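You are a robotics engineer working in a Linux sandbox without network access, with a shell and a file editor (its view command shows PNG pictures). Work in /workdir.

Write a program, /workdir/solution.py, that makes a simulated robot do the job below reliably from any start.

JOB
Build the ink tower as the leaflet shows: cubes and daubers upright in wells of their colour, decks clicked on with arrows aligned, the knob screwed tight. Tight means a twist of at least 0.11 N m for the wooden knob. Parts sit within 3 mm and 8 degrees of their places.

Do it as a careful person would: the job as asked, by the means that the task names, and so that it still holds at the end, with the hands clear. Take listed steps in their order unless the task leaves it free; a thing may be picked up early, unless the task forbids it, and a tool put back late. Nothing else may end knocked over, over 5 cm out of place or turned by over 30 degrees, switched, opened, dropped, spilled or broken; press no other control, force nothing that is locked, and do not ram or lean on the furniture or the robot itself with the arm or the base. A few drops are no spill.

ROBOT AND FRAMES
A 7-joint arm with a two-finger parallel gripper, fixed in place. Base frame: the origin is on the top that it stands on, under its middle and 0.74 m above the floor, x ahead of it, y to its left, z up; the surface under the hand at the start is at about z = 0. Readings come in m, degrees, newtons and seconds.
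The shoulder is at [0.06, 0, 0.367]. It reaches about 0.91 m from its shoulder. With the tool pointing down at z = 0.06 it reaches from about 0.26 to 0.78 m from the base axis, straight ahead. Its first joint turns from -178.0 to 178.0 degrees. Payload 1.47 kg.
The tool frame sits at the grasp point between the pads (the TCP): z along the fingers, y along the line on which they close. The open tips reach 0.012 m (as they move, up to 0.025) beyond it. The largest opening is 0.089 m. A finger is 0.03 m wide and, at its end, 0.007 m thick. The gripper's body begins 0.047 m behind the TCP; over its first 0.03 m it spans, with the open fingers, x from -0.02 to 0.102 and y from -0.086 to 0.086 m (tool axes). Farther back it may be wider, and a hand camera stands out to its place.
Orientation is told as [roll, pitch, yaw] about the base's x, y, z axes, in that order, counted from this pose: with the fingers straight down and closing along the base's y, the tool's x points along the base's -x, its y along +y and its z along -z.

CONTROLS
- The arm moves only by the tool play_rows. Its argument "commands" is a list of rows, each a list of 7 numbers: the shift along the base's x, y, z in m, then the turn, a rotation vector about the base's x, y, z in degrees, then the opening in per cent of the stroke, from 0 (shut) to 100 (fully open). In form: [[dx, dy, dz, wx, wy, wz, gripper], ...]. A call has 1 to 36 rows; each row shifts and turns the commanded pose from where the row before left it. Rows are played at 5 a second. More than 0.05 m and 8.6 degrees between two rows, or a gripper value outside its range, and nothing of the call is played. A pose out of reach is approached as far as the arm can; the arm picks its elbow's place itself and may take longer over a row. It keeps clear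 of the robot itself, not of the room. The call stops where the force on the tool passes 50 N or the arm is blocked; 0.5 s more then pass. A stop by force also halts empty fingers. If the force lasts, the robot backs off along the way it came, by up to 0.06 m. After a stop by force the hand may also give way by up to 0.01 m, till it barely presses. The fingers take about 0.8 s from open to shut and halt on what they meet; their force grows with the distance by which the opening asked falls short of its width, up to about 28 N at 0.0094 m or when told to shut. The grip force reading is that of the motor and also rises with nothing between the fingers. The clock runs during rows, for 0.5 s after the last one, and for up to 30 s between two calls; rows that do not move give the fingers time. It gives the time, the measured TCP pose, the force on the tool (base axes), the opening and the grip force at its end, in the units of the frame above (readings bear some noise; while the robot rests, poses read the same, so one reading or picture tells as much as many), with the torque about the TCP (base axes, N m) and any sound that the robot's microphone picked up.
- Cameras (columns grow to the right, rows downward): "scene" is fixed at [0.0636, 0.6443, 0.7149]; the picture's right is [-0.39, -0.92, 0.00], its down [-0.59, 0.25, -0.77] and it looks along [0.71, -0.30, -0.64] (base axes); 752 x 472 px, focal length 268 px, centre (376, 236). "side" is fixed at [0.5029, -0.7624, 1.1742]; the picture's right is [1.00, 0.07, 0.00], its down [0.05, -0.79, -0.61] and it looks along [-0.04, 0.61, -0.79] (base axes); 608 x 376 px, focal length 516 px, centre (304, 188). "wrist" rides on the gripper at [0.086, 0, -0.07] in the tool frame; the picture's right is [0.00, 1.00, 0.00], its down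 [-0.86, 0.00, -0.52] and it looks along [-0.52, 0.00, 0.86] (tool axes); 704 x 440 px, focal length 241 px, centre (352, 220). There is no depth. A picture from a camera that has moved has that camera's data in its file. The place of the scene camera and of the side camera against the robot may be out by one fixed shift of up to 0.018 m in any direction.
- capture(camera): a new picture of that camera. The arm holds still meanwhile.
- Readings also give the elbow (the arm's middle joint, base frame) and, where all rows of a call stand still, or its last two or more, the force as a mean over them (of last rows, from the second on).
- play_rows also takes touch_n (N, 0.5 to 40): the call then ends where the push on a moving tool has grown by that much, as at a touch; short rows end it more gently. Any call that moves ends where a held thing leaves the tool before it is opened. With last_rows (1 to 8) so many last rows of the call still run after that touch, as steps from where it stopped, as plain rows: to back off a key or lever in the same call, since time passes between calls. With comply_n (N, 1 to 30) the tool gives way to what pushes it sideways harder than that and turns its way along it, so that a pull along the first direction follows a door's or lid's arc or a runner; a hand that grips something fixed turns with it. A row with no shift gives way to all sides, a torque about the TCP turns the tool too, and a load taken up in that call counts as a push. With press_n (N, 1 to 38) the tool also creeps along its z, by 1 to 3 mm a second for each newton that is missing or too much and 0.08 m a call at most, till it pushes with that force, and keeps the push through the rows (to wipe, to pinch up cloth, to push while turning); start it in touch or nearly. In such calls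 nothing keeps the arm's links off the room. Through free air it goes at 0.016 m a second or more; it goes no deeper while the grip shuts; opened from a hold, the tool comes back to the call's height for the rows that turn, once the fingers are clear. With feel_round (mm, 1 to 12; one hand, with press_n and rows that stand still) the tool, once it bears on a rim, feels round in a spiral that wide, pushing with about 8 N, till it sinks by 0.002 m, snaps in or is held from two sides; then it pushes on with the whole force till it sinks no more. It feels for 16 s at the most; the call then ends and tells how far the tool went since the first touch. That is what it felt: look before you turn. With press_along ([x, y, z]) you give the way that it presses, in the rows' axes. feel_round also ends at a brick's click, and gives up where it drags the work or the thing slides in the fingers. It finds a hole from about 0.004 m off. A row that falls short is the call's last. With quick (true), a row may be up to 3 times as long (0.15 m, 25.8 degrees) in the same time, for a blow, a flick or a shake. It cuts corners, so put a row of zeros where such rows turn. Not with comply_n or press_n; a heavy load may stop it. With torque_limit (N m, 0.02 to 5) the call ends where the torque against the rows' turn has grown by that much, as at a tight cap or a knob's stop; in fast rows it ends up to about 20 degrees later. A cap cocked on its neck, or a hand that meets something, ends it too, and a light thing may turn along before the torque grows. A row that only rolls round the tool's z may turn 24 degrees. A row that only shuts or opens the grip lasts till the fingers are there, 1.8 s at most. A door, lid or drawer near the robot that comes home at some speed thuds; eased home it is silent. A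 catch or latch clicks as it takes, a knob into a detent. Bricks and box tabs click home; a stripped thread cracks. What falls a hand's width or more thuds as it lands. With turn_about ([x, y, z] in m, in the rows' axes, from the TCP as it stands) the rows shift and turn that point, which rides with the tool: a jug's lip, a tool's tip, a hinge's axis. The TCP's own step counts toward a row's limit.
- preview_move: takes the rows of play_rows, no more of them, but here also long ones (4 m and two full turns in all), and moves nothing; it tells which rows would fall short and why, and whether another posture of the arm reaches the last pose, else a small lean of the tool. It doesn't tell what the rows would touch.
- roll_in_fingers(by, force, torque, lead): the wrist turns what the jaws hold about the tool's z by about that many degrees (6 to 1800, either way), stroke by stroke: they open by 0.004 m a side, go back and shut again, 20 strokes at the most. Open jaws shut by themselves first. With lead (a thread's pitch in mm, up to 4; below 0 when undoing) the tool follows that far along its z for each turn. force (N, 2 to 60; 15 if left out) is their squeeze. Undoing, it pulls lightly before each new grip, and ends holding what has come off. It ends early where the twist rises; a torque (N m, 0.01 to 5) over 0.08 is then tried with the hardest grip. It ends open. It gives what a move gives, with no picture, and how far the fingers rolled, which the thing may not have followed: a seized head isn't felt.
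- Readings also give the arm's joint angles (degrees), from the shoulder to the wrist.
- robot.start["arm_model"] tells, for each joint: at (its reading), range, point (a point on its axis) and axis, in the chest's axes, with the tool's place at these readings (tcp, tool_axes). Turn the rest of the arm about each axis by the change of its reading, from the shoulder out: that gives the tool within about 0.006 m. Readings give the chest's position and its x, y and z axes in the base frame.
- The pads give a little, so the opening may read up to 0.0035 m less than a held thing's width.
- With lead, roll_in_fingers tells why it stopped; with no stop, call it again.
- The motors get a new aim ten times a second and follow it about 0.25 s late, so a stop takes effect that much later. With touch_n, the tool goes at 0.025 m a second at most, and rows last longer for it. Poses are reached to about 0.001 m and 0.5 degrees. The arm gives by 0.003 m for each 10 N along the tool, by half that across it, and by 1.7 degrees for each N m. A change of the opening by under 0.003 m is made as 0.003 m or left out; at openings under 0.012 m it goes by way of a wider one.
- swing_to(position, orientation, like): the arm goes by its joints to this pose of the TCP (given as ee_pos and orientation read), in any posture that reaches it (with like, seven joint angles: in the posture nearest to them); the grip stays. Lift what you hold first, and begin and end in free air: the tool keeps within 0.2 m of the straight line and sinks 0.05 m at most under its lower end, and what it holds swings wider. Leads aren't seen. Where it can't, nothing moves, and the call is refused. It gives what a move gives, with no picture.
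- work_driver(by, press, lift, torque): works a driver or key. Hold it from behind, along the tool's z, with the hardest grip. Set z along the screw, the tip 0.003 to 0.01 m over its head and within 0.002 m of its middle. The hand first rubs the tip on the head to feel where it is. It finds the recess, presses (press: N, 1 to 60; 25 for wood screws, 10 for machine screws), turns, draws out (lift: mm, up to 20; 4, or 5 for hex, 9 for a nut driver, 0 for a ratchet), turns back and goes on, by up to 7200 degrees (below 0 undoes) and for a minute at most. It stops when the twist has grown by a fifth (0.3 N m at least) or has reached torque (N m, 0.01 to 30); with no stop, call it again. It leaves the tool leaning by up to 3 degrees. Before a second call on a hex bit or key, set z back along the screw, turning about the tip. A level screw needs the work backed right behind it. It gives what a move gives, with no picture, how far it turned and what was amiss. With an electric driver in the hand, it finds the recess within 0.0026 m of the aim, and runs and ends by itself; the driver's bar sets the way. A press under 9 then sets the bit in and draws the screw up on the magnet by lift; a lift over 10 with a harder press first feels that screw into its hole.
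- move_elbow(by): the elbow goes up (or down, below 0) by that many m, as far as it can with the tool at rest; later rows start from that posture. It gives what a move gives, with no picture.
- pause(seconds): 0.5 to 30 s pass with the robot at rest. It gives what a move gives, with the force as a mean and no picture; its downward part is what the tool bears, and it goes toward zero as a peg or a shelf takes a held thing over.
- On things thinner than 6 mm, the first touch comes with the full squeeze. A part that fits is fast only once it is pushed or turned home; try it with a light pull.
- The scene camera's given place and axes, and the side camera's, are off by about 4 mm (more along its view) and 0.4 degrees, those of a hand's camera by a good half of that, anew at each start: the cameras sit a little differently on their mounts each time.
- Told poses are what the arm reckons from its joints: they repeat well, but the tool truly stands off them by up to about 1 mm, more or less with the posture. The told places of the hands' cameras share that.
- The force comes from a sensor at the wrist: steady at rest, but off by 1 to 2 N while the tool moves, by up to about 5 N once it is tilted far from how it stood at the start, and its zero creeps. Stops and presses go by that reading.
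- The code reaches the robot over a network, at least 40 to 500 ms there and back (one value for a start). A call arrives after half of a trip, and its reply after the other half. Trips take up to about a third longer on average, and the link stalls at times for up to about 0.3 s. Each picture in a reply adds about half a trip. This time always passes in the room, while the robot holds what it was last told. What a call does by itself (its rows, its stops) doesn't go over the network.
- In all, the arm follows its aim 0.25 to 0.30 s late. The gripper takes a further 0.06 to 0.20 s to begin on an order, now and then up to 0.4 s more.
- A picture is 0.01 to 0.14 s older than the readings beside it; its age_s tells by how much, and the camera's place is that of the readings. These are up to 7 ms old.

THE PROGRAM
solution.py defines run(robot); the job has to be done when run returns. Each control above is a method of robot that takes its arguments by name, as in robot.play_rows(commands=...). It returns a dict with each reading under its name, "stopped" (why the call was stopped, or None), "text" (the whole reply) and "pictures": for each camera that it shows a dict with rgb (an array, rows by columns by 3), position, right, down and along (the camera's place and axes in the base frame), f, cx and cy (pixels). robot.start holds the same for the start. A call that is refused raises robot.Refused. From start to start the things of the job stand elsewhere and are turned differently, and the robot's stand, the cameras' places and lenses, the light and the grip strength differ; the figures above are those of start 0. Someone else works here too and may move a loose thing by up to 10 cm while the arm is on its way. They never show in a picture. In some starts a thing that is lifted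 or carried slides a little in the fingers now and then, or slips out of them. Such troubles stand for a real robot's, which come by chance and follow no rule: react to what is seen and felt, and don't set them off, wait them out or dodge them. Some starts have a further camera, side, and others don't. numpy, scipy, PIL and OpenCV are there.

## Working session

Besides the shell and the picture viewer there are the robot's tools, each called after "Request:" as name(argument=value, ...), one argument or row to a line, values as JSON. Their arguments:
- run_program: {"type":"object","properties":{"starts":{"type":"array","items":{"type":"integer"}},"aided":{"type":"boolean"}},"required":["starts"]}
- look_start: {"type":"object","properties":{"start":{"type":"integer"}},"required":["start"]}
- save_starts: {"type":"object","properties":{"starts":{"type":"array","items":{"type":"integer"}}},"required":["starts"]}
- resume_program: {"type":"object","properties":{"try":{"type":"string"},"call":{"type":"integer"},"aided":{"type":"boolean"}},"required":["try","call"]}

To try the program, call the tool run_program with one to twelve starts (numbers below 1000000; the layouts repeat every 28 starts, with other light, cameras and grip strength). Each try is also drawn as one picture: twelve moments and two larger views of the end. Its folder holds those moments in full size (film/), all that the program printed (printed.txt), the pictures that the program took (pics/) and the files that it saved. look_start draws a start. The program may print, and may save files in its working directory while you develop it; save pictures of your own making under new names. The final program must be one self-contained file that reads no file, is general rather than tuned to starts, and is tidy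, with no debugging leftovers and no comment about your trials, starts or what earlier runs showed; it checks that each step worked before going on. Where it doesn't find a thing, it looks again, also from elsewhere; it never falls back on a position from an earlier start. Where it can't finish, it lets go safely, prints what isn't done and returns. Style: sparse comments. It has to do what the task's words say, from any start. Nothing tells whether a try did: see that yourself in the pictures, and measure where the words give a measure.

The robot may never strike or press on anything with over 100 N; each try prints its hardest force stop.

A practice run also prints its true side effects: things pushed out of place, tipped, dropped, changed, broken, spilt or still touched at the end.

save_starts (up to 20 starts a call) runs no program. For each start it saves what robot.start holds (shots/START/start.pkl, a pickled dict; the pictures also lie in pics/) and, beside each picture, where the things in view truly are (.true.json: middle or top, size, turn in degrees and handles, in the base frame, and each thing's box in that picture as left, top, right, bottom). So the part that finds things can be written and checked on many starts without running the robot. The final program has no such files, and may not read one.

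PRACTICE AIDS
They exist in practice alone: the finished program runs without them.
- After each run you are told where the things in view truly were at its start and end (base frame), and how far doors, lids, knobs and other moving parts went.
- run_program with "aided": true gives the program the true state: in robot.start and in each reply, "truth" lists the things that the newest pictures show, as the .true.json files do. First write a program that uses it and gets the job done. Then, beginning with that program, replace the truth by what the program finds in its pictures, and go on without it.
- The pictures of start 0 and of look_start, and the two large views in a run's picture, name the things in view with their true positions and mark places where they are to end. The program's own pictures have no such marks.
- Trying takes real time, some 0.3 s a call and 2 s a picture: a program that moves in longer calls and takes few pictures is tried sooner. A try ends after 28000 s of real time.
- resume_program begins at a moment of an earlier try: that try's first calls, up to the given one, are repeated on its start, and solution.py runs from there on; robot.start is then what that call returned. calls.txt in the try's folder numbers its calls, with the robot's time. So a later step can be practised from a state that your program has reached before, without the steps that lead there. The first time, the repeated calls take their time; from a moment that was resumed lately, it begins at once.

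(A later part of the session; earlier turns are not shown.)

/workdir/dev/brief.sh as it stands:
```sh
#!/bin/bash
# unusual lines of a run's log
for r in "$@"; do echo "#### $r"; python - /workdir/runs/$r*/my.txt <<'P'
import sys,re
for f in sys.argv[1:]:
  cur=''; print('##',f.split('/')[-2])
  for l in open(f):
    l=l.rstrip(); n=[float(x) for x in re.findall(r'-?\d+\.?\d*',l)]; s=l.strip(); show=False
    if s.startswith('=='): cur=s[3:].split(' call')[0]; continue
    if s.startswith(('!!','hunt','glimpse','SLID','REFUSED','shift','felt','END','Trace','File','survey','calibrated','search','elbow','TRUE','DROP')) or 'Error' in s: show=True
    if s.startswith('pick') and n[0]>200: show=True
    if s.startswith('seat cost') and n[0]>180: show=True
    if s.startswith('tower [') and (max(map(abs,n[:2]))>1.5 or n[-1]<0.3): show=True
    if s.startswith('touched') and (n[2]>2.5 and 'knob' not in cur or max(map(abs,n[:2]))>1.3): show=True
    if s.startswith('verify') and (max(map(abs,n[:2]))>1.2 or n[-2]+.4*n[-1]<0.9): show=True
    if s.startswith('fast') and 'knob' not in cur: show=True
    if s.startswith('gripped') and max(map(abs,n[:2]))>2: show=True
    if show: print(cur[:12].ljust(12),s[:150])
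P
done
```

Request:
run_program(
  starts=[370,371,372,373,374,375,377,384,385,386,387,396],
)

```text
start 370: the program ran to its end; ended at 900 s after 440 calls; force stops 0; side effects: none; picture: runs/039_start370/film.png
truly, at the start (base frame, m): tower base middle [0.228, -0.293, 0.03], turned -58.0 degrees; sealed pink cube middle [0.385, 0.021, 0.011], turned -146.0 degrees; sealed orange cube middle [0.367, -0.318, 0.011], turned -125.0 degrees; sealed red cube middle [0.326, 0.2, 0.011], turned -62.0 degrees; sealed purple cube middle [0.249, 0.023, 0.011], turned -99.0 degrees; sealed yellow cube middle [0.444, 0.197, 0.011], turned 95.0 degrees; sealed green cube middle [0.336, -0.587, 0.011], turned -113.0 degrees; sealed teal cube middle [0.197, -0.164, 0.011], turned -81.0 degrees; sealed blue cube middle [0.375, -0.519, 0.011], turned -169.0 degrees; pink dauber middle [0.49, -0.507, 0.02], turned -116.0 degrees; red dauber middle [0.163, 0.017, 0.02], turned 75.0 degrees; green dauber middle [0.373, -0.244, 0.02], turned 27.0 degrees; blue dauber middle [0.444, 0.03, 0.02], turned 51.0 degrees; cube deck middle [0.369, -0.082, 0.025], turned -91.0 degrees; dauber deck middle [0.218, -0.659, 0.033], turned 6.0 degrees; wooden knob middle [0.396, -0.671, 0.015], turned 28.0 degrees
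truly, at the end (base frame, m): tower base middle [0.228, -0.293, 0.03], turned -58.0 degrees; sealed pink cube middle [0.188, -0.284, 0.026], turned 32.0 degrees; sealed orange cube middle [0.219, -0.333, 0.026], turned -148.0 degrees; sealed red cube middle [0.268, -0.303, 0.026], turned 32.0 degrees; sealed purple cube middle [0.237, -0.253, 0.026], turned 122.0 degrees; sealed yellow cube middle [0.188, -0.284, 0.067], turned 122.0 degrees; sealed green cube middle [0.219, -0.333, 0.067], turned -148.0 degrees; sealed teal cube middle [0.267, -0.302, 0.067], turned 122.0 degrees; sealed blue cube middle [0.238, -0.253, 0.067], turned -148.0 degrees; pink dauber middle [0.188, -0.285, 0.117], turned 6.0 degrees; red dauber middle [0.219, -0.334, 0.117], turned 137.0 degrees; green dauber middle [0.268, -0.302, 0.117], turned 119.0 degrees; blue dauber middle [0.237, -0.254, 0.117], turned 53.0 degrees; cube deck middle [0.228, -0.293, 0.076], turned -58.0 degrees; dauber deck middle [0.228, -0.293, 0.125], turned -58.0 degrees; wooden knob middle [0.228, -0.293, 0.164], turned 60.0 degrees
The tower is built and its knob is tight.

start 371: the program ran to its end; ended at 1181 s after 516 calls; force stops 0; side effects: none; picture: runs/039_start371/film.png
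truly, at the start (base frame, m): tower base middle [0.314, -0.208, 0.03], turned 102.0 degrees; sealed pink cube middle [0.554, 0.14, 0.011], turned 122.0 degrees; sealed orange cube middle [0.278, -0.59, 0.011], turned 125.0 degrees; sealed red cube middle [0.39, 0.146, 0.011], turned 139.0 degrees; sealed purple cube middle [0.252, -0.071, 0.011], turned 153.0 degrees; sealed yellow cube middle [0.384, 0.084, 0.011], turned -8.0 degrees; sealed green cube middle [0.383, -0.364, 0.011], turned -57.0 degrees; sealed teal cube middle [0.179, -0.029, 0.011], turned -125.0 degrees; sealed blue cube middle [0.278, -0.418, 0.011], turned 169.0 degrees; pink dauber middle [0.151, -0.28, 0.02], turned -148.0 degrees; red dauber middle [0.281, 0.064, 0.02], turned -115.0 degrees; green dauber middle [0.324, -0.476, 0.02], turned -121.0 degrees; blue dauber middle [0.445, -0.088, 0.02], turned 23.0 degrees; cube deck middle [0.356, -0.026, 0.025], turned 168.0 degrees; dauber deck middle [0.131, -0.48, 0.033], turned -164.0 degrees; wooden knob middle [0.46, -0.166, 0.015], turned 45.0 degrees
truly, at the end (base frame, m): tower base middle [0.314, -0.208, 0.03], turned 102.0 degrees; sealed pink cube middle [0.348, -0.23, 0.026], turned -168.0 degrees; sealed orange cube middle [0.336, -0.174, 0.026], turned 102.0 degrees; sealed red cube middle [0.28, -0.186, 0.026], turned -78.0 degrees; sealed purple cube middle [0.292, -0.243, 0.026], turned -168.0 degrees; sealed yellow cube middle [0.349, -0.23, 0.067], turned 102.0 degrees; sealed green cube middle [0.337, -0.174, 0.067], turned -78.0 degrees; sealed teal cube middle [0.28, -0.186, 0.067], turned -78.0 degrees; sealed blue cube middle [0.292, -0.242, 0.067], turned -168.0 degrees; pink dauber middle [0.348, -0.231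, 0.117], turned 134.0 degrees; red dauber middle [0.337, -0.174, 0.117], turned 136.0 degrees; green dauber middle [0.28, -0.186, 0.117], turned -19.0 degrees; blue dauber middle [0.293, -0.243, 0.117], turned 125.0 degrees; cube deck middle [0.314, -0.208, 0.076], turned 102.0 degrees; dauber deck middle [0.314, -0.208, 0.125], turned 102.0 degrees; wooden knob middle [0.314, -0.208, 0.164], turned 27.0 degrees
Trouble: the pink cube slipped out of the fingers
Trouble: the fingers did not get a proper hold of the orange cube
The tower is built and its knob is tight.

start 372: the program ran to its end; ended at 940 s after 437 calls; force stops 0; side effects: none; picture: runs/039_start372/film.png
truly, at the start (base frame, m): tower base middle [0.32, -0.248, 0.03], turned 118.0 degrees; sealed pink cube middle [0.365, 0.256, 0.011], turned -101.0 degrees; sealed orange cube middle [0.47, -0.286, 0.011], turned 31.0 degrees; sealed red cube middle [0.306, 0.191, 0.011], turned 15.0 degrees; sealed purple cube middle [0.324, 0.128, 0.011], turned -125.0 degrees; sealed yellow cube middle [0.436, 0.014, 0.011], turned -9.0 degrees; sealed green cube middle [0.809, -0.282, 0.011], turned -174.0 degrees; sealed teal cube middle [0.422, 0.14, 0.011], turned 120.0 degrees; sealed blue cube middle [0.763, -0.207, 0.011], turned 143.0 degrees; pink dauber middle [0.598, -0.346, 0.02], turned 102.0 degrees; red dauber middle [0.314, 0.327, 0.02], turned -146.0 degrees; green dauber middle [0.67, -0.352, 0.02], turned -156.0 degrees; blue dauber middle [0.255, 0.004, 0.02], turned 3.0 degrees; cube deck middle [0.512, -0.064, 0.025], turned -101.0 degrees; dauber deck middle [0.606, -0.178, 0.033], turned 42.0 degrees; wooden knob middle [0.634, -0.392, 0.015], turned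 -159.0 degrees
truly, at the end (base frame, m): tower base middle [0.32, -0.248, 0.03], turned 118.0 degrees; sealed pink cube middle [0.36, -0.261, 0.026], turned -152.0 degrees; sealed orange cube middle [0.332, -0.209, 0.026], turned 28.0 degrees; sealed red cube middle [0.281, -0.237, 0.026], turned 118.0 degrees; sealed purple cube middle [0.309, -0.287, 0.026], turned 118.0 degrees; sealed yellow cube middle [0.36, -0.261, 0.067], turned -152.0 degrees; sealed green cube middle [0.332, -0.209, 0.067], turned 28.0 degrees; sealed teal cube middle [0.281, -0.237, 0.067], turned -152.0 degrees; sealed blue cube middle [0.308, -0.288, 0.067], turned 28.0 degrees; pink dauber middle [0.36, -0.26, 0.117], turned 160.0 degrees; red dauber middle [0.332, -0.21, 0.117], turned -178.0 degrees; green dauber middle [0.282, -0.237, 0.117], turned -69.0 degrees; blue dauber middle [0.309, -0.287, 0.117], turned 61.0 degrees; cube deck middle [0.32, -0.248, 0.076], turned 118.0 degrees; dauber deck middle [0.32, -0.248, 0.125], turned 118.0 degrees; wooden knob middle [0.32, -0.248, 0.164], turned -161.0 degrees
The tower is built and its knob is tight.

start 373: the program ran to its end; ended at 1065 s after 465 calls; force stops 0; side effects: none; picture: runs/039_start373/film.png
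truly, at the start (base frame, m): tower base middle [0.165, -0.345, 0.03], turned 3.0 degrees; sealed pink cube middle [0.347, -0.252, 0.011], turned 109.0 degrees; sealed orange cube middle [0.358, -0.739, 0.011], turned 71.0 degrees; sealed red cube middle [0.448, 0.146, 0.011], turned 58.0 degrees; sealed purple cube middle [0.371, -0.355, 0.011], turned 140.0 degrees; sealed yellow cube middle [0.456, 0.032, 0.011], turned -149.0 degrees; sealed green cube middle [0.432, -0.671, 0.011], turned -118.0 degrees; sealed teal cube middle [0.332, -0.083, 0.011], turned -133.0 degrees; sealed blue cube middle [0.516, -0.603, 0.011], turned 121.0 degrees; pink dauber middle [0.112, -0.448, 0.02], turned -159.0 degrees; red dauber middle [0.318, -0.03, 0.02], turned 63.0 degrees; green dauber middle [0.199, -0.474, 0.02], turned -26.0 degrees; blue dauber middle [0.349, -0.168, 0.02], turned 110.0 degrees; cube deck middle [0.245, -0.201, 0.025], turned 75.0 degrees; dauber deck middle [0.367, -0.57, 0.033], turned 101.0 degrees; wooden knob middle [0.263, -0.57, 0.015], turned -99.0 degrees
truly, at the end (base frame, m): tower base middle [0.164, -0.345, 0.03], turned 3.0 degrees; sealed pink cube middle [0.137, -0.376, 0.026], turned -177.0 degrees; sealed orange cube middle [0.195, -0.373, 0.026], turned -87.0 degrees; sealed red cube middle [0.192, -0.315, 0.026], turned -177.0 degrees; sealed purple cube middle [0.134, -0.318, 0.026], turned 93.0 degrees; sealed yellow cube middle [0.137, -0.376, 0.067], turned 92.0 degrees; sealed green cube middle [0.195, -0.373, 0.067], turned 2.0 degrees; sealed teal cube middle [0.192, -0.315, 0.067], turned 2.0 degrees; sealed blue cube middle [0.135, -0.318, 0.067], turned 92.0 degrees; pink dauber middle [0.137, -0.376, 0.117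], turned -7.0 degrees; red dauber middle [0.194, -0.373, 0.117], turned 125.0 degrees; green dauber middle [0.192, -0.316, 0.117], turned -84.0 degrees; blue dauber middle [0.134, -0.318, 0.117], turned 143.0 degrees; cube deck middle [0.164, -0.345, 0.076], turned 2.0 degrees; dauber deck middle [0.164, -0.345, 0.125], turned 2.0 degrees; wooden knob middle [0.164, -0.345, 0.164], turned -96.0 degrees
The tower is built and its knob is tight.

start 374: the program ran to its end; ended at 1332 s after 580 calls; force stops 0; side effects: none; picture: runs/039_start374/film.png
truly, at the start (base frame, m): tower base middle [0.286, 0.004, 0.03], turned -24.0 degrees; sealed pink cube middle [0.116, 0.33, 0.011], turned -28.0 degrees; sealed orange cube middle [0.721, -0.101, 0.011], turned 122.0 degrees; sealed red cube middle [0.063, 0.252, 0.011], turned -47.0 degrees; sealed purple cube middle [0.277, 0.406, 0.011], turned 122.0 degrees; sealed yellow cube middle [0.272, 0.538, 0.011], turned 21.0 degrees; sealed green cube middle [0.328, -0.234, 0.011], turned -135.0 degrees; sealed teal cube middle [0.293, 0.155, 0.011], turned -145.0 degrees; sealed blue cube middle [0.376, -0.143, 0.011], turned 140.0 degrees; pink dauber middle [0.684, 0.042, 0.02], turned -70.0 degrees; red dauber middle [0.389, 0.184, 0.02], turned -21.0 degrees; green dauber middle [0.409, 0.218, 0.02], turned -29.0 degrees; blue dauber middle [0.073, 0.443, 0.02], turned -132.0 degrees; cube deck middle [0.248, 0.299, 0.025], turned 130.0 degrees; dauber deck middle [0.532, -0.024, 0.033], turned -141.0 degrees; wooden knob middle [0.695, -0.044, 0.015], turned 176.0 degrees
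truly, at the end (base frame, m): tower base middle [0.341, 0.04, 0.03], turned -24.0 degrees; sealed pink cube middle [0.303, 0.026, 0.026], turned -115.0 degrees; sealed orange cube middle [0.355, 0.002, 0.026], turned 65.0 degrees; sealed red cube middle [0.379, 0.055, 0.026], turned -115.0 degrees; sealed purple cube middle [0.326, 0.078, 0.026], turned 65.0 degrees; sealed yellow cube middle [0.303, 0.026, 0.067], turned 155.0 degrees; sealed green cube middle [0.355, 0.002, 0.067], turned -115.0 degrees; sealed teal cube middle [0.379, 0.054, 0.067], turned -25.0 degrees; sealed blue cube middle [0.326, 0.079, 0.067], turned -25.0 degrees; pink dauber middle [0.303, 0.026, 0.117], turned -35.0 degrees; red dauber middle [0.355, 0.001, 0.117], turned 14.0 degrees; green dauber middle [0.38, 0.054, 0.117], turned 66.0 degrees; blue dauber middle [0.327, 0.079, 0.117], turned 113.0 degrees; cube deck middle [0.341, 0.04, 0.076], turned -25.0 degrees; dauber deck middle [0.341, 0.04, 0.125], turned -25.0 degrees; wooden knob middle [0.341, 0.04, 0.164], turned -119.0 degrees
Trouble: the blue cube is not where it was seen
Trouble: the blue cube does not keep still
Trouble: the blue dauber is not where it was seen
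The tower is built and its knob is tight.

start 375: the program ran to its end; ended at 1033 s after 457 calls; force stops 0; side effects: none; picture: runs/039_start375/film.png
truly, at the start (base frame, m): tower base middle [0.264, 0.118, 0.03], turned 37.0 degrees; sealed pink cube middle [0.628, 0.007, 0.011], turned 49.0 degrees; sealed orange cube middle [0.31, -0.035, 0.011], turned -33.0 degrees; sealed red cube middle [0.615, 0.305, 0.011], turned 54.0 degrees; sealed purple cube middle [0.491, -0.098, 0.011], turned 7.0 degrees; sealed yellow cube middle [0.712, 0.319, 0.011], turned 131.0 degrees; sealed green cube middle [0.21, -0.188, 0.011], turned -1.0 degrees; sealed teal cube middle [0.685, 0.087, 0.011], turned 166.0 degrees; sealed blue cube middle [0.207, -0.089, 0.011], turned 153.0 degrees; pink dauber middle [0.541, -0.047, 0.02], turned -123.0 degrees; red dauber middle [0.487, 0.065, 0.02], turned -57.0 degrees; green dauber middle [0.329, -0.312, 0.02], turned -124.0 degrees; blue dauber middle [0.787, 0.134, 0.02], turned 13.0 degrees; cube deck middle [0.495, 0.214, 0.025], turned -62.0 degrees; dauber deck middle [0.408, -0.167, 0.033], turned -59.0 degrees; wooden knob middle [0.564, 0.083, 0.015], turned -154.0 degrees
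truly, at the end (base frame, m): tower base middle [0.27, 0.189, 0.03], turned 34.0 degrees; sealed pink cube middle [0.262, 0.149, 0.026], turned 124.0 degrees; sealed orange cube middle [0.31, 0.182, 0.026], turned 34.0 degrees; sealed red cube middle [0.278, 0.229, 0.026], turned -146.0 degrees; sealed purple cube middle [0.23, 0.196, 0.026], turned 34.0 degrees; sealed yellow cube middle [0.261, 0.149, 0.067], turned -148.0 degrees; sealed green cube middle [0.31, 0.18, 0.067], turned 122.0 degrees; sealed teal cube middle [0.279, 0.229, 0.067], turned 32.0 degrees; sealed blue cube middle [0.23, 0.198, 0.067], turned 122.0 degrees; pink dauber middle [0.261, 0.149, 0.117], turned 59.0 degrees; red dauber middle [0.31, 0.18, 0.117], turned 65.0 degrees; green dauber middle [0.279, 0.229, 0.117], turned 89.0 degrees; blue dauber middle [0.23, 0.199, 0.117], turned 16.0 degrees; cube deck middle [0.27, 0.189, 0.076], turned 32.0 degrees; dauber deck middle [0.27, 0.189, 0.125], turned 32.0 degrees; wooden knob middle [0.27, 0.189, 0.164], turned -92.0 degrees
Trouble: the tower base is not where it was seen
The tower is built and its knob is tight.

start 377: the program ran to its end; ended at 1025 s after 465 calls; force stops 0; side effects: none; picture: runs/039_start377/film.png
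truly, at the start (base frame, m): tower base middle [0.394, 0.256, 0.03], turned 79.0 degrees; sealed pink cube middle [0.427, 0.613, 0.011], turned -79.0 degrees; sealed orange cube middle [0.265, -0.083, 0.011], turned -25.0 degrees; sealed red cube middle [0.356, 0.674, 0.011], turned 129.0 degrees; sealed purple cube middle [0.127, 0.229, 0.011], turned -64.0 degrees; sealed yellow cube middle [0.188, 0.466, 0.011], turned -28.0 degrees; sealed green cube middle [0.528, -0.004, 0.011], turned -20.0 degrees; sealed teal cube middle [0.326, 0.555, 0.011], turned -100.0 degrees; sealed blue cube middle [0.266, 0.186, 0.011], turned -83.0 degrees; pink dauber middle [0.26, 0.097, 0.02], turned -90.0 degrees; red dauber middle [0.117, 0.484, 0.02], turned 164.0 degrees; green dauber middle [0.17, 0.138, 0.02], turned -55.0 degrees; blue dauber middle [0.208, 0.545, 0.02], turned 160.0 degrees; cube deck middle [0.394, 0.435, 0.025], turned 94.0 degrees; dauber deck middle [0.348, 0.04, 0.033], turned 173.0 degrees; wooden knob middle [0.226, 0.285, 0.015], turned 151.0 degrees
truly, at the end (base frame, m): tower base middle [0.393, 0.256, 0.03], turned 79.0 degrees; sealed pink cube middle [0.416, 0.222, 0.026], turned -101.0 degrees; sealed orange cube middle [0.428, 0.278, 0.026], turned 168.0 degrees; sealed red cube middle [0.371, 0.29, 0.026], turned -101.0 degrees; sealed purple cube middle [0.36, 0.233, 0.026], turned -11.0 degrees; sealed yellow cube middle [0.417, 0.222, 0.067], turned 78.0 degrees; sealed green cube middle [0.428, 0.279, 0.067], turned -102.0 degrees; sealed teal cube middle [0.371, 0.291, 0.067], turned 78.0 degrees; sealed blue cube middle [0.359, 0.234, 0.067], turned -12.0 degrees; pink dauber middle [0.417, 0.222, 0.117], turned 138.0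 degrees; red dauber middle [0.427, 0.279, 0.117], turned -148.0 degrees; green dauber middle [0.372, 0.29, 0.117], turned -97.0 degrees; blue dauber middle [0.36, 0.234, 0.117], turned 178.0 degrees; cube deck middle [0.393, 0.256, 0.076], turned 78.0 degrees; dauber deck middle [0.393, 0.256, 0.125], turned 78.0 degrees; wooden knob middle [0.393, 0.256, 0.164], turned 140.0 degrees
The tower is built and its knob is tight.

start 384: the program ran to its end; ended at 1039 s after 510 calls; force stops 0; side effects: none; picture: runs/039_start384/film.png
truly, at the start (base frame, m): tower base middle [0.337, 0.094, 0.03], turned -128.0 degrees; sealed pink cube middle [0.435, -0.036, 0.011], turned -119.0 degrees; sealed orange cube middle [0.051, -0.253, 0.011], turned -99.0 degrees; sealed red cube middle [0.804, 0.304, 0.011], turned 110.0 degrees; sealed purple cube middle [0.738, 0.113, 0.011], turned -39.0 degrees; sealed yellow cube middle [0.718, 0.303, 0.011], turned -27.0 degrees; sealed green cube middle [0.151, -0.211, 0.011], turned -137.0 degrees; sealed teal cube middle [0.479, 0.009, 0.011], turned 55.0 degrees; sealed blue cube middle [0.286, -0.169, 0.011], turned -14.0 degrees; pink dauber middle [0.393, -0.069, 0.02], turned -28.0 degrees; red dauber middle [0.769, 0.232, 0.02], turned -125.0 degrees; green dauber middle [0.171, -0.012, 0.02], turned -109.0 degrees; blue dauber middle [0.562, 0.301, 0.02], turned -150.0 degrees; cube deck middle [0.566, 0.099, 0.025], turned -120.0 degrees; dauber deck middle [0.394, -0.334, 0.033], turned -17.0 degrees; wooden knob middle [0.484, 0.155, 0.015], turned -122.0 degrees
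truly, at the end (base frame, m): tower base middle [0.338, 0.094, 0.03], turned -128.0 degrees; sealed pink cube middle [0.333, 0.134, 0.026], turned 143.0 degrees; sealed orange cube middle [0.297, 0.089, 0.026], turned 52.0 degrees; sealed red cube middle [0.343, 0.053, 0.026], turned 142.0 degrees; sealed purple cube middle [0.378, 0.099, 0.026], turned 52.0 degrees; sealed yellow cube middle [0.333, 0.134, 0.067], turned 143.0 degrees; sealed green cube middle [0.297, 0.089, 0.067], turned -38.0 degrees; sealed teal cube middle [0.343, 0.053, 0.067], turned -128.0 degrees; sealed blue cube middle [0.379, 0.099, 0.067], turned 53.0 degrees; pink dauber middle [0.332, 0.134, 0.117], turned -35.0 degrees; red dauber middle [0.297, 0.088, 0.117], turned -101.0 degrees; green dauber middle [0.343, 0.053, 0.117], turned -26.0 degrees; blue dauber middle [0.378, 0.099, 0.117], turned -67.0 degrees; cube deck middle [0.338, 0.094, 0.076], turned -128.0 degrees; dauber deck middle [0.338, 0.094, 0.125], turned -127.0 degrees; wooden knob middle [0.338, 0.094, 0.164], turned -130.0 degrees
Trouble: the red cube slipped out of the fingers
The tower is built and its knob is tight.

start 385: the program ran to its end; ended at 1037 s after 446 calls; force stops 0; side effects: none; picture: runs/039_start385/film.png
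truly, at the start (base frame, m): tower base middle [0.143, -0.298, 0.03], turned -89.0 degrees; sealed pink cube middle [0.243, -0.271, 0.011], turned -102.0 degrees; sealed orange cube middle [0.291, -0.475, 0.011], turned 79.0 degrees; sealed red cube middle [0.314, -0.226, 0.011], turned 123.0 degrees; sealed purple cube middle [0.284, -0.152, 0.011], turned 162.0 degrees; sealed yellow cube middle [0.2, -0.086, 0.011], turned -86.0 degrees; sealed green cube middle [0.089, -0.581, 0.011], turned 92.0 degrees; sealed teal cube middle [0.392, -0.254, 0.011], turned 84.0 degrees; sealed blue cube middle [0.349, -0.435, 0.011], turned -41.0 degrees; pink dauber middle [0.225, -0.55, 0.02], turned 4.0 degrees; red dauber middle [0.132, -0.195, 0.02], turned 98.0 degrees; green dauber middle [0.236, -0.366, 0.02], turned 120.0 degrees; blue dauber middle [0.34, -0.116, 0.02], turned -45.0 degrees; cube deck middle [0.355, 0.12, 0.025], turned -27.0 degrees; dauber deck middle [0.249, -0.649, 0.033], turned 11.0 degrees; wooden knob middle [0.172, -0.452, 0.015], turned -1.0 degrees
truly, at the end (base frame, m): tower base middle [0.144, -0.298, 0.03], turned -89.0 degrees; sealed pink cube middle [0.115, -0.27, 0.026], turned -179.0 degrees; sealed orange cube middle [0.115, -0.328, 0.026], turned 91.0 degrees; sealed red cube middle [0.172, -0.326, 0.026], turned -89.0 degrees; sealed purple cube middle [0.172, -0.269, 0.026], turned 91.0 degrees; sealed yellow cube middle [0.114, -0.269, 0.067], turned -89.0 degrees; sealed green cube middle [0.115, -0.327, 0.067], turned 90.0 degrees; sealed teal cube middle [0.173, -0.327, 0.067], turned -179.0 degrees; sealed blue cube middle [0.172, -0.269, 0.067], turned -89.0 degrees; pink dauber middle [0.114, -0.27, 0.117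], turned 125.0 degrees; red dauber middle [0.115, -0.327, 0.117], turned 68.0 degrees; green dauber middle [0.173, -0.327, 0.117], turned -90.0 degrees; blue dauber middle [0.172, -0.269, 0.117], turned -45.0 degrees; cube deck middle [0.144, -0.298, 0.076], turned -89.0 degrees; dauber deck middle [0.144, -0.298, 0.125], turned -89.0 degrees; wooden knob middle [0.144, -0.298, 0.164], turned 60.0 degrees
Trouble: the dauber deck is not where it was seen
The tower is built and its knob is tight.

start 386: the program ran to its end; ended at 1139 s after 505 calls; force stops 0; side effects: none; picture: runs/039_start386/film.png
truly, at the start (base frame, m): tower base middle [0.385, 0.122, 0.03], turned -57.0 degrees; sealed pink cube middle [0.373, -0.016, 0.011], turned 30.0 degrees; sealed orange cube middle [0.149, -0.335, 0.011], turned 59.0 degrees; sealed red cube middle [0.726, 0.282, 0.011], turned 124.0 degrees; sealed purple cube middle [0.743, 0.058, 0.011], turned 1.0 degrees; sealed yellow cube middle [0.532, 0.201, 0.011], turned 28.0 degrees; sealed green cube middle [0.274, 0.086, 0.011], turned -127.0 degrees; sealed teal cube middle [0.82, 0.007, 0.011], turned -85.0 degrees; sealed blue cube middle [0.185, -0.015, 0.011], turned -83.0 degrees; pink dauber middle [0.26, -0.276, 0.02], turned -52.0 degrees; red dauber middle [0.561, -0.07, 0.02], turned 111.0 degrees; green dauber middle [0.197, -0.38, 0.02], turned 60.0 degrees; blue dauber middle [0.52, 0.043, 0.02], turned -38.0 degrees; cube deck middle [0.628, 0.157, 0.025], turned -128.0 degrees; dauber deck middle [0.339, -0.165, 0.033], turned 134.0 degrees; wooden knob middle [0.328, -0.326, 0.015], turned 22.0 degrees
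truly, at the end (base frame, m): tower base middle [0.385, 0.123, 0.03], turned -57.0 degrees; sealed pink cube middle [0.345, 0.131, 0.026], turned -147.0 degrees; sealed orange cube middle [0.377, 0.083, 0.026], turned 123.0 degrees; sealed red cube middle [0.426, 0.114, 0.026], turned -147.0 degrees; sealed purple cube middle [0.393, 0.163, 0.026], turned -57.0 degrees; sealed yellow cube middle [0.345, 0.131, 0.067], turned 33.0 degrees; sealed green cube middle [0.377, 0.083, 0.067], turned -147.0 degrees; sealed teal cube middle [0.425, 0.115, 0.067], turned -57.0 degrees; sealed blue cube middle [0.393, 0.163, 0.067], turned -57.0 degrees; pink dauber middle [0.345, 0.131, 0.117], turned -108.0 degrees; red dauber middle [0.376, 0.083, 0.117], turned 172.0 degrees; green dauber middle [0.425, 0.114, 0.117], turned -130.0 degrees; blue dauber middle [0.394, 0.163, 0.117], turned 145.0 degrees; cube deck middle [0.385, 0.123, 0.076], turned -57.0 degrees; dauber deck middle [0.385, 0.123, 0.125], turned -57.0 degrees; wooden knob middle [0.385, 0.123, 0.164], turned 175.0 degrees
Trouble: the fingers did not get a proper hold of the pink cube
Trouble: the orange cube is not where it was seen
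The tower is built and its knob is tight.

start 387: the program ran to its end; ended at 979 s after 436 calls; force stops 0; side effects: none; picture: runs/039_start387/film.png
truly, at the start (base frame, m): tower base middle [0.285, -0.34, 0.03], turned 0.0 degrees; sealed pink cube middle [0.247, 0.008, 0.011], turned 120.0 degrees; sealed orange cube middle [0.127, -0.536, 0.011], turned 112.0 degrees; sealed red cube middle [0.321, 0.171, 0.011], turned -25.0 degrees; sealed purple cube middle [0.081, -0.262, 0.011], turned -176.0 degrees; sealed yellow cube middle [0.308, 0.1, 0.011], turned 49.0 degrees; sealed green cube middle [0.215, -0.491, 0.011], turned 94.0 degrees; sealed teal cube middle [0.184, 0.181, 0.011], turned -7.0 degrees; sealed blue cube middle [0.121, -0.205, 0.011], turned 153.0 degrees; pink dauber middle [0.154, -0.409, 0.02], turned 135.0 degrees; red dauber middle [0.276, -0.076, 0.02], turned -175.0 degrees; green dauber middle [0.142, -0.486, 0.02], turned 33.0 degrees; blue dauber middle [0.071, -0.202, 0.02], turned 74.0 degrees; cube deck middle [0.277, -0.183, 0.025], turned 112.0 degrees; dauber deck middle [0.303, -0.63, 0.033], turned 82.0 degrees; wooden knob middle [0.058, -0.344, 0.015], turned -160.0 degrees
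truly, at the end (base frame, m): tower base middle [0.285, -0.34, 0.03], turned 0.0 degrees; sealed pink cube middle [0.256, -0.37, 0.026], turned -180.0 degrees; sealed orange cube middle [0.314, -0.369, 0.026], turned -90.0 degrees; sealed red cube middle [0.314, -0.311, 0.026], turned 91.0 degrees; sealed purple cube middle [0.256, -0.311, 0.026], turned -180.0 degrees; sealed green cube middle [0.314, -0.369, 0.067], turned -180.0 degrees; sealed blue cube middle [0.256, -0.312, 0.067], turned 91.0 degrees; pink dauber middle [0.257, -0.369, 0.117], turned 15.0 degrees; red dauber middle [0.314, -0.37, 0.117], turned 34.0 degrees; green dauber middle [0.313, -0.312, 0.117], turned 94.0 degrees; blue dauber middle [0.256, -0.312, 0.117], turned 104.0 degrees; cube deck middle [0.285, -0.34, 0.076], turned 0.0 degrees; dauber deck middle [0.285, -0.34, 0.125], turned 0.0 degrees; wooden knob middle [0.285, -0.34, 0.164], turned -129.0 degrees; leaflet middle [0.499, -0.25, 0.133], turned -90.0 degrees
Trouble: the teal cube slipped out of the fingers
The tower is built and its knob is tight.

start 396: the program ran to its end; ended at 1079 s after 456 calls; force stops 0; side effects: none; picture: runs/039_start396/film.png
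truly, at the start (base frame, m): tower base middle [0.153, -0.217, 0.03], turned 137.0 degrees; sealed pink cube middle [0.409, -0.229, 0.011], turned -48.0 degrees; sealed orange cube middle [0.09, -0.468, 0.011], turned 74.0 degrees; sealed red cube middle [0.305, 0.124, 0.011], turned 79.0 degrees; sealed purple cube middle [0.277, -0.301, 0.011], turned 9.0 degrees; sealed yellow cube middle [0.216, 0.089, 0.011], turned -68.0 degrees; sealed green cube middle [0.15, -0.428, 0.011], turned 97.0 degrees; sealed teal cube middle [0.203, 0.036, 0.011], turned 89.0 degrees; sealed blue cube middle [0.256, -0.638, 0.011], turned 99.0 degrees; pink dauber middle [0.213, -0.395, 0.02], turned -63.0 degrees; red dauber middle [0.238, -0.083, 0.02], turned -175.0 degrees; green dauber middle [0.392, -0.54, 0.02], turned 61.0 degrees; blue dauber middle [0.222, 0.167, 0.02], turned -110.0 degrees; cube deck middle [0.335, -0.422, 0.025], turned 75.0 degrees; dauber deck middle [0.502, -0.507, 0.033], turned -42.0 degrees; wooden knob middle [0.329, -0.072, 0.015], turned 0.0 degrees
truly, at the end (base frame, m): tower base middle [0.245, -0.183, 0.03], turned 138.0 degrees; sealed pink cube middle [0.286, -0.181, 0.026], turned 48.0 degrees; sealed orange cube middle [0.243, -0.142, 0.026], turned 138.0 degrees; sealed red cube middle [0.205, -0.185, 0.026], turned 138.0 degrees; sealed purple cube middle [0.248, -0.223, 0.026], turned 138.0 degrees; sealed yellow cube middle [0.286, -0.18, 0.067], turned 138.0 degrees; sealed green cube middle [0.243, -0.142, 0.067], turned 138.0 degrees; sealed teal cube middle [0.205, -0.185, 0.067], turned 138.0 degrees; sealed blue cube middle [0.248, -0.223, 0.067], turned 138.0 degrees; pink dauber middle [0.287, -0.181, 0.117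], turned 106.0 degrees; red dauber middle [0.243, -0.142, 0.117], turned 83.0 degrees; green dauber middle [0.205, -0.185, 0.117], turned 170.0 degrees; blue dauber middle [0.248, -0.224, 0.117], turned -91.0 degrees; cube deck middle [0.245, -0.183, 0.076], turned 138.0 degrees; dauber deck middle [0.245, -0.183, 0.125], turned 138.0 degrees; wooden knob middle [0.245, -0.183, 0.164], turned -12.0 degrees
Trouble: the tower base is not where it was seen
The tower is built and its knob is tight.
```

```bash
cd /workdir; grep -l CRASH runs/039*/my.txt; dev/brief.sh 039 | grep -vE "REFUSED|touched|survey|calibrated|END|verify" | cut -c1-140 | head -120; ls runs/039_start387
```

```text
#### 039
## 039_start370
## 039_start371
             search tower base ['tower base']
             search tower base []
pink cube    !! TROUBLE the pink cube slipped out of the fingers call 37
pink cube    search pink cube ['pink cube']
pink cube    glimpse pink cube [ 352.29 -227.86   19.41] 0.0017 0.82
pink cube    hunt pink cube 4 flat 0.0123 0 free 0.0231 2 True [ 348.6  -229.41   25.25] like 0.80
pink cube    hunt pink cube 4 flat 0.0633 0 free 0.0633 1 False [500.39 120.33  10.47] like 0.87
orange cube  !! TROUBLE the fingers did not get a proper hold of the orange cube call 105
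orange cube  search orange cube ['orange cube']
orange cube  glimpse orange cube [ 258.48 -641.94   18.25] -0.0006 0.75
orange cube  search orange cube ['orange cube']
orange cube  glimpse orange cube [ 336.22 -173.44   26.21] 0.0000 0.00
orange cube  search orange cube ['orange cube']
orange cube  glimpse orange cube [ 268.62 -630.8   -16.68] 0.0000 -0.01
orange cube  search orange cube ['orange cube']
orange cube  glimpse orange cube [ 234.19 -661.38   34.35] 0.0000 -0.11
orange cube  search orange cube ['orange cube']
orange cube  glimpse orange cube [393.19 168.36  32.65] 0.0001 0.00
orange cube  search orange cube ['orange cube']
orange cube  glimpse orange cube [ 475.37 -196.42   35.31] 0.0000 0.00
orange cube  search orange cube ['orange cube']
orange cube  glimpse orange cube [ 336.22 -173.44   26.21] 0.0000 0.00
orange cube  search orange cube ['orange cube']
orange cube  glimpse orange cube [160.66 428.63  28.37] 0.0000 0.00
orange cube  search orange cube ['orange cube']
orange cube  glimpse orange cube [ 261.94 -642.27   11.85] 0.0005 0.75
orange cube  hunt orange cube 4 flat 0.0185 0 free 0.0185 1 False [ 260.83 -651.41   10.47] like 0.72
## 039_start372
green cube   hunt green cube 4 flat 0.0617 0 free 0.0616 2 False [ 500.46 -264.25   10.47] like 0.97
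## 039_start373
cube deck    felt [1.57 0.54 1.33]
dauber deck  felt [1.49 1.18 1.37]
## 039_start374
pink cube    shift [54.62 -4.41  0.  ]
red cube     pick red cube cost 237 [-107.  -25.] [ 8.48 27.58 85.  ] aside
red cube     hunt red cube 4 flat 0.0507 0 free 0.0499 2 False [ 79.37 340.4   10.47] like 0.95
blue cube    !! TROUBLE the blue cube is not where it was seen call 228
blue cube    search blue cube ['blue cube']
blue cube    glimpse blue cube [326.06  39.33  66.34] 0.0000 0.00
blue cube    search blue cube ['blue cube']
blue cube    glimpse blue cube [ 68.68 440.91 -21.81] 0.0000 0.64
blue cube    search blue cube ['blue cube']
blue cube    glimpse blue cube [326.06  39.33  66.34] 0.0000 0.00
blue cube    search blue cube ['blue cube']
blue cube    glimpse blue cube [326.06  39.33  66.34] 0.0000 0.00
blue cube    search blue cube ['blue cube']
blue cube    glimpse blue cube [ 379.04 -139.27   15.4 ] 0.0028 0.97
blue cube    hunt blue cube 4 flat 0.0403 0 free 0.0392 1 False [ 375.8  -143.33   10.47] like 0.97
blue cube    pick blue cube cost 423 [-25.  54.] [ 65.74 -31.31  52.9 ] aside
blue cube    shift [-0.25 39.79  0.  ]
blue cube    pick blue cube cost 366 [-130.   54.] [-47.08 -55.55  52.9 ] aside
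blue cube    hunt blue cube 4 flat 0.0391 0 free 0.0385 1 False [ 375.84 -143.38   10.47] like 0.97
blue cube    pick blue cube cost 365 [48. 47.] [44.18 48.79 61.38] aside
blue cube    hunt blue cube 4 flat 0.0389 0 free 0.0385 1 False [ 376.03 -143.27   10.47] like 0.97
blue cube    pick blue cube cost 396 [-221.    0.] [ 43.33 -37.76  60.  ]
blue cube    pick blue cube cost 503 [-145.  -15.] [19.13 13.29 86.93] aside
blue cube    pick blue cube cost 384 [-130.   47.] [-42.62 -50.16  61.38] aside
blue cube    pick blue cube cost 583 [-116.   54.] [-31.38 -65.7   52.9 ] aside
blue cube    !! TROUBLE the blue cube does not keep still call 318
blue cube    pick blue cube cost 579 [-190.  -25.] [37.41 -6.86 81.57] aside
blue cube    pick blue cube cost 602 [-130.   47.] [-42.69 -50.1   61.38] aside
blue dauber  !! TROUBLE the blue dauber is not where it was seen call 453
blue dauber  search blue dauber ['blue dauber']
blue dauber  glimpse blue dauber [277.93 337.6   15.91] 0.0000 0.00
blue dauber  search blue dauber ['blue dauber']
blue dauber  glimpse blue dauber [-200.09 -162.4    24.32] 0.0000 0.00
blue dauber  search blue dauber ['blue dauber']
blue dauber  glimpse blue dauber [ 226.89 -298.41   26.56] 0.0000 0.15
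blue dauber  search blue dauber ['blue dauber']
blue dauber  glimpse blue dauber [703.26  17.05  28.17] 0.0000 0.00
blue dauber  search blue dauber ['blue dauber']
blue dauber  glimpse blue dauber [405.68 157.68  28.49] 0.0000 0.00
blue dauber  search blue dauber []
## 039_start375
             !! TROUBLE the tower base is not where it was seen call 13
pink cube    shift [65.18 19.08  0.  ]
cube deck    tower [-2.5   0.57 -0.09] z -0.10 yaw -1.98 share 0.45
## 039_start377
purple cube  pick purple cube cost 307 [-94. -25.] [ 4.54 58.68 60.  ] aside
purple cube  pick purple cube cost 306 [-94. -33.] [ 4.34 58.65 60.  ] aside
purple cube  hunt purple cube 4 flat 0.0640 0 free 0.0630 2 False [119.44 360.58  10.47] like 0.97
cube deck    fast True
## 039_start384
red cube     !! TROUBLE the red cube slipped out of the fingers call 85
red cube     search red cube ['red cube']
red cube     glimpse red cube [355.34  60.45  36.56] 0.0023 0.96
red cube     hunt red cube 4 flat -0.0011 90 free 0.0285 1 True [355.07  58.83  31.94] like 0.96
red cube     hunt red cube 4 flat 0.0569 0 free 0.0567 1 False [ 260.65 -278.88   10.47] like 0.96
dauber deck  felt [-0.36 -0.8   1.33]
## 039_start385
             search tower base ['tower base', 'pink dauber']
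             search tower base ['tower base', 'pink dauber']
             search tower base ['pink dauber']
green cube   SLID
dauber deck  !! TROUBLE the dauber deck is not where it was seen call 226
dauber deck  search dauber deck []
dauber deck  SLID
red dauber   pick red dauber cost 276 [-120.   -0.] [-18.05 -31.25  60.  ] aside
## 039_start386
pink cube    !! TROUBLE the fingers did not get a proper hold of the pink cube call 25
pink cube    search pink cube ['pink cube']
pink cube    glimpse pink cube [300.37  14.16  17.85] 0.0068 0.92
pink cube    hunt pink cube 4 flat 0.0698 0 free 0.0694 2 False [299.68  12.52  10.47] like 0.87
orange cube  !! TROUBLE the orange cube is not where it was seen call 64
orange cube  search orange cube []
orange cube  SLID
blue cube    tower [-1.75 -0.73  0.14] z 0.05 yaw 0.03 share 0.74
blue cube    tower [ 2.23  0.87 -0.19] z -0.14 yaw -0.19 share 0.50
blue cube    tower [-2.09 -0.61  0.29] z 0.16 yaw 0.13 share 0.72
blue cube    tower [ 2.12  0.91 -0.21] z -0.05 yaw -0.04 share 0.49
blue cube    felt [-2.78 -1.63 -0.01]
blue cube    tower [-2.12 -1.12 -0.04] z -0.09 yaw -0.01 share 0.64
## 039_start387
teal cube    !! TROUBLE the teal cube slipped out of the fingers call 179
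teal cube    search teal cube ['teal cube']
teal cube    glimpse teal cube [312.17 176.73  17.91] 0.0081 0.97
teal cube    hunt teal cube 4 flat 0.0831 0 free 0.0830 1 False [312.6  177.63  10.47] like 0.98
calls.txt
film
film.png
log.pkl
my.txt
pics
printed.txt
solution.py
state.pkl
```

```bash
cd /workdir; cat runs/039_start387/printed.txt | tail -20; ls runs/039_start387/film; cat runs/039_start374/printed.txt | tail -20; tail -30 runs/039_start387/my.txt | cut -c1-170
```

```text
Trouble: the teal cube slipped out of the fingers
The tower is built and its knob is tight.
00_0s.png
01_57s.png
02_80s.png
03_119s.png
04_171s.png
05_240s.png
06_303s.png
07_419s.png
08_584s.png
09_775s.png
10_867s.png
11_979s.png
Trouble: the blue cube is not where it was seen
Trouble: the blue cube does not keep still
Trouble: the blue dauber is not where it was seen
The tower is built and its knob is tight.
   rolled 120.0 2 None [ 0.04  0.67 -0.35] 0.0445 [-27.9   2.  -28.5 140.7   1.6  37.6  61.9] 922.6
      play [ 285.4 -339.9  187.7] [0. 0. 0.] 0.0445 [0.0, 0.0, -0.6]   
      play [ 284.9 -340.3  187.4] [-0.46  0.27 -0.65] 0.0445 [0.1, -0.1, -0.7]   
   rolled 120.0 2 None [-0.66  0.17 -1.05] 0.0445 [-27.6   2.1 -28.8 140.7   1.3  37.5  62.3] 936.5
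      play [ 284.7 -340.4  187. ] [0. 0. 0.] 0.0445 [0.1, 0.0, -0.3]   
      play [ 285.  -340.4  189.2] [-0.36  0.17  1.15] 0.0445 [0.0, -0.1, -0.6]   
   rolled 81.0 3 the twist at the wrist rose to the torque asked for [-0.56 -0.03  0.75] 0.0441 [-28.    1.9 -28.5 140.4   1.5  38.1  40.6] 956.5
      play [ 284.8 -340.6  188.8] [0. 0. 0.] 0.0441 [0.1, -0.1, -0.5]   
      play [ 285.1 -340.6  187.5] [-0.26 -0.03 -0.55] 0.0441 [0.1, -0.1, -0.5]   
      play [ 285.  -340.6  187.5] [-0.36 -0.03 -0.55] 0.0296 [0.1, 0.5, -0.3]   
      play [ 285.  -340.5  187.5] [-0.36  0.07 -0.55] 0.0296 [-0.2, 0.3, -0.4]   
   twist 0.10
      play [ 285.1 -340.5  187.5] [-0.26  0.07 -0.55] 0.0296 [0.0, 0.1, -0.6]   
   twist 0.12
      play [ 285.1 -340.5  187.5] [-0.26  0.07 -0.55] 0.0296 [0.0, -0.1, -0.6]   
   twist 0.17
      play [ 285.1 -340.5  187.5] [-0.26  0.07 -0.55] 0.0296 [-0.1, 0.0, -0.5]   
   twist 0.17
      play [ 285.1 -340.5  187.5] [-0.26  0.07 -0.55] 0.0296 [0.0, 0.0, -0.5]   
   twist 0.17
      play [ 285.1 -340.6  187.5] [-0.26 -0.03 -0.55] 0.0296 [0.1, -0.2, -0.5]   
   twist 0.20
      play [ 285.2 -340.6  187.5] [-0.16 -0.03 -0.55] 0.0296 [0.1, -0.4, -0.4]   
   twist 0.35
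      play [ 285.1 -340.6  187.5] [-0.26 -0.03 -0.55] 0.0445 [-0.1, 0.0, -0.5]   
      play [ 284.4 -340.5  273.4] [-0.96  0.07  0.35] 0.0445 [0.2, 0.1, -0.6]   
   tower [0.02 0.07 0.17] z 0.55 yaw -0.15 share 0.93
   verify [-0.27  0.31 -0.  ] yaw 0.0 score 0.88 share 0.96
      swing [ 284.78 -340.33  360.  ] [-201.    0.] [-57. -13.  -0. 125.  -0.  68. -36.] dq 0 978.6  
END real 1342 cpu 106 calls 436
```

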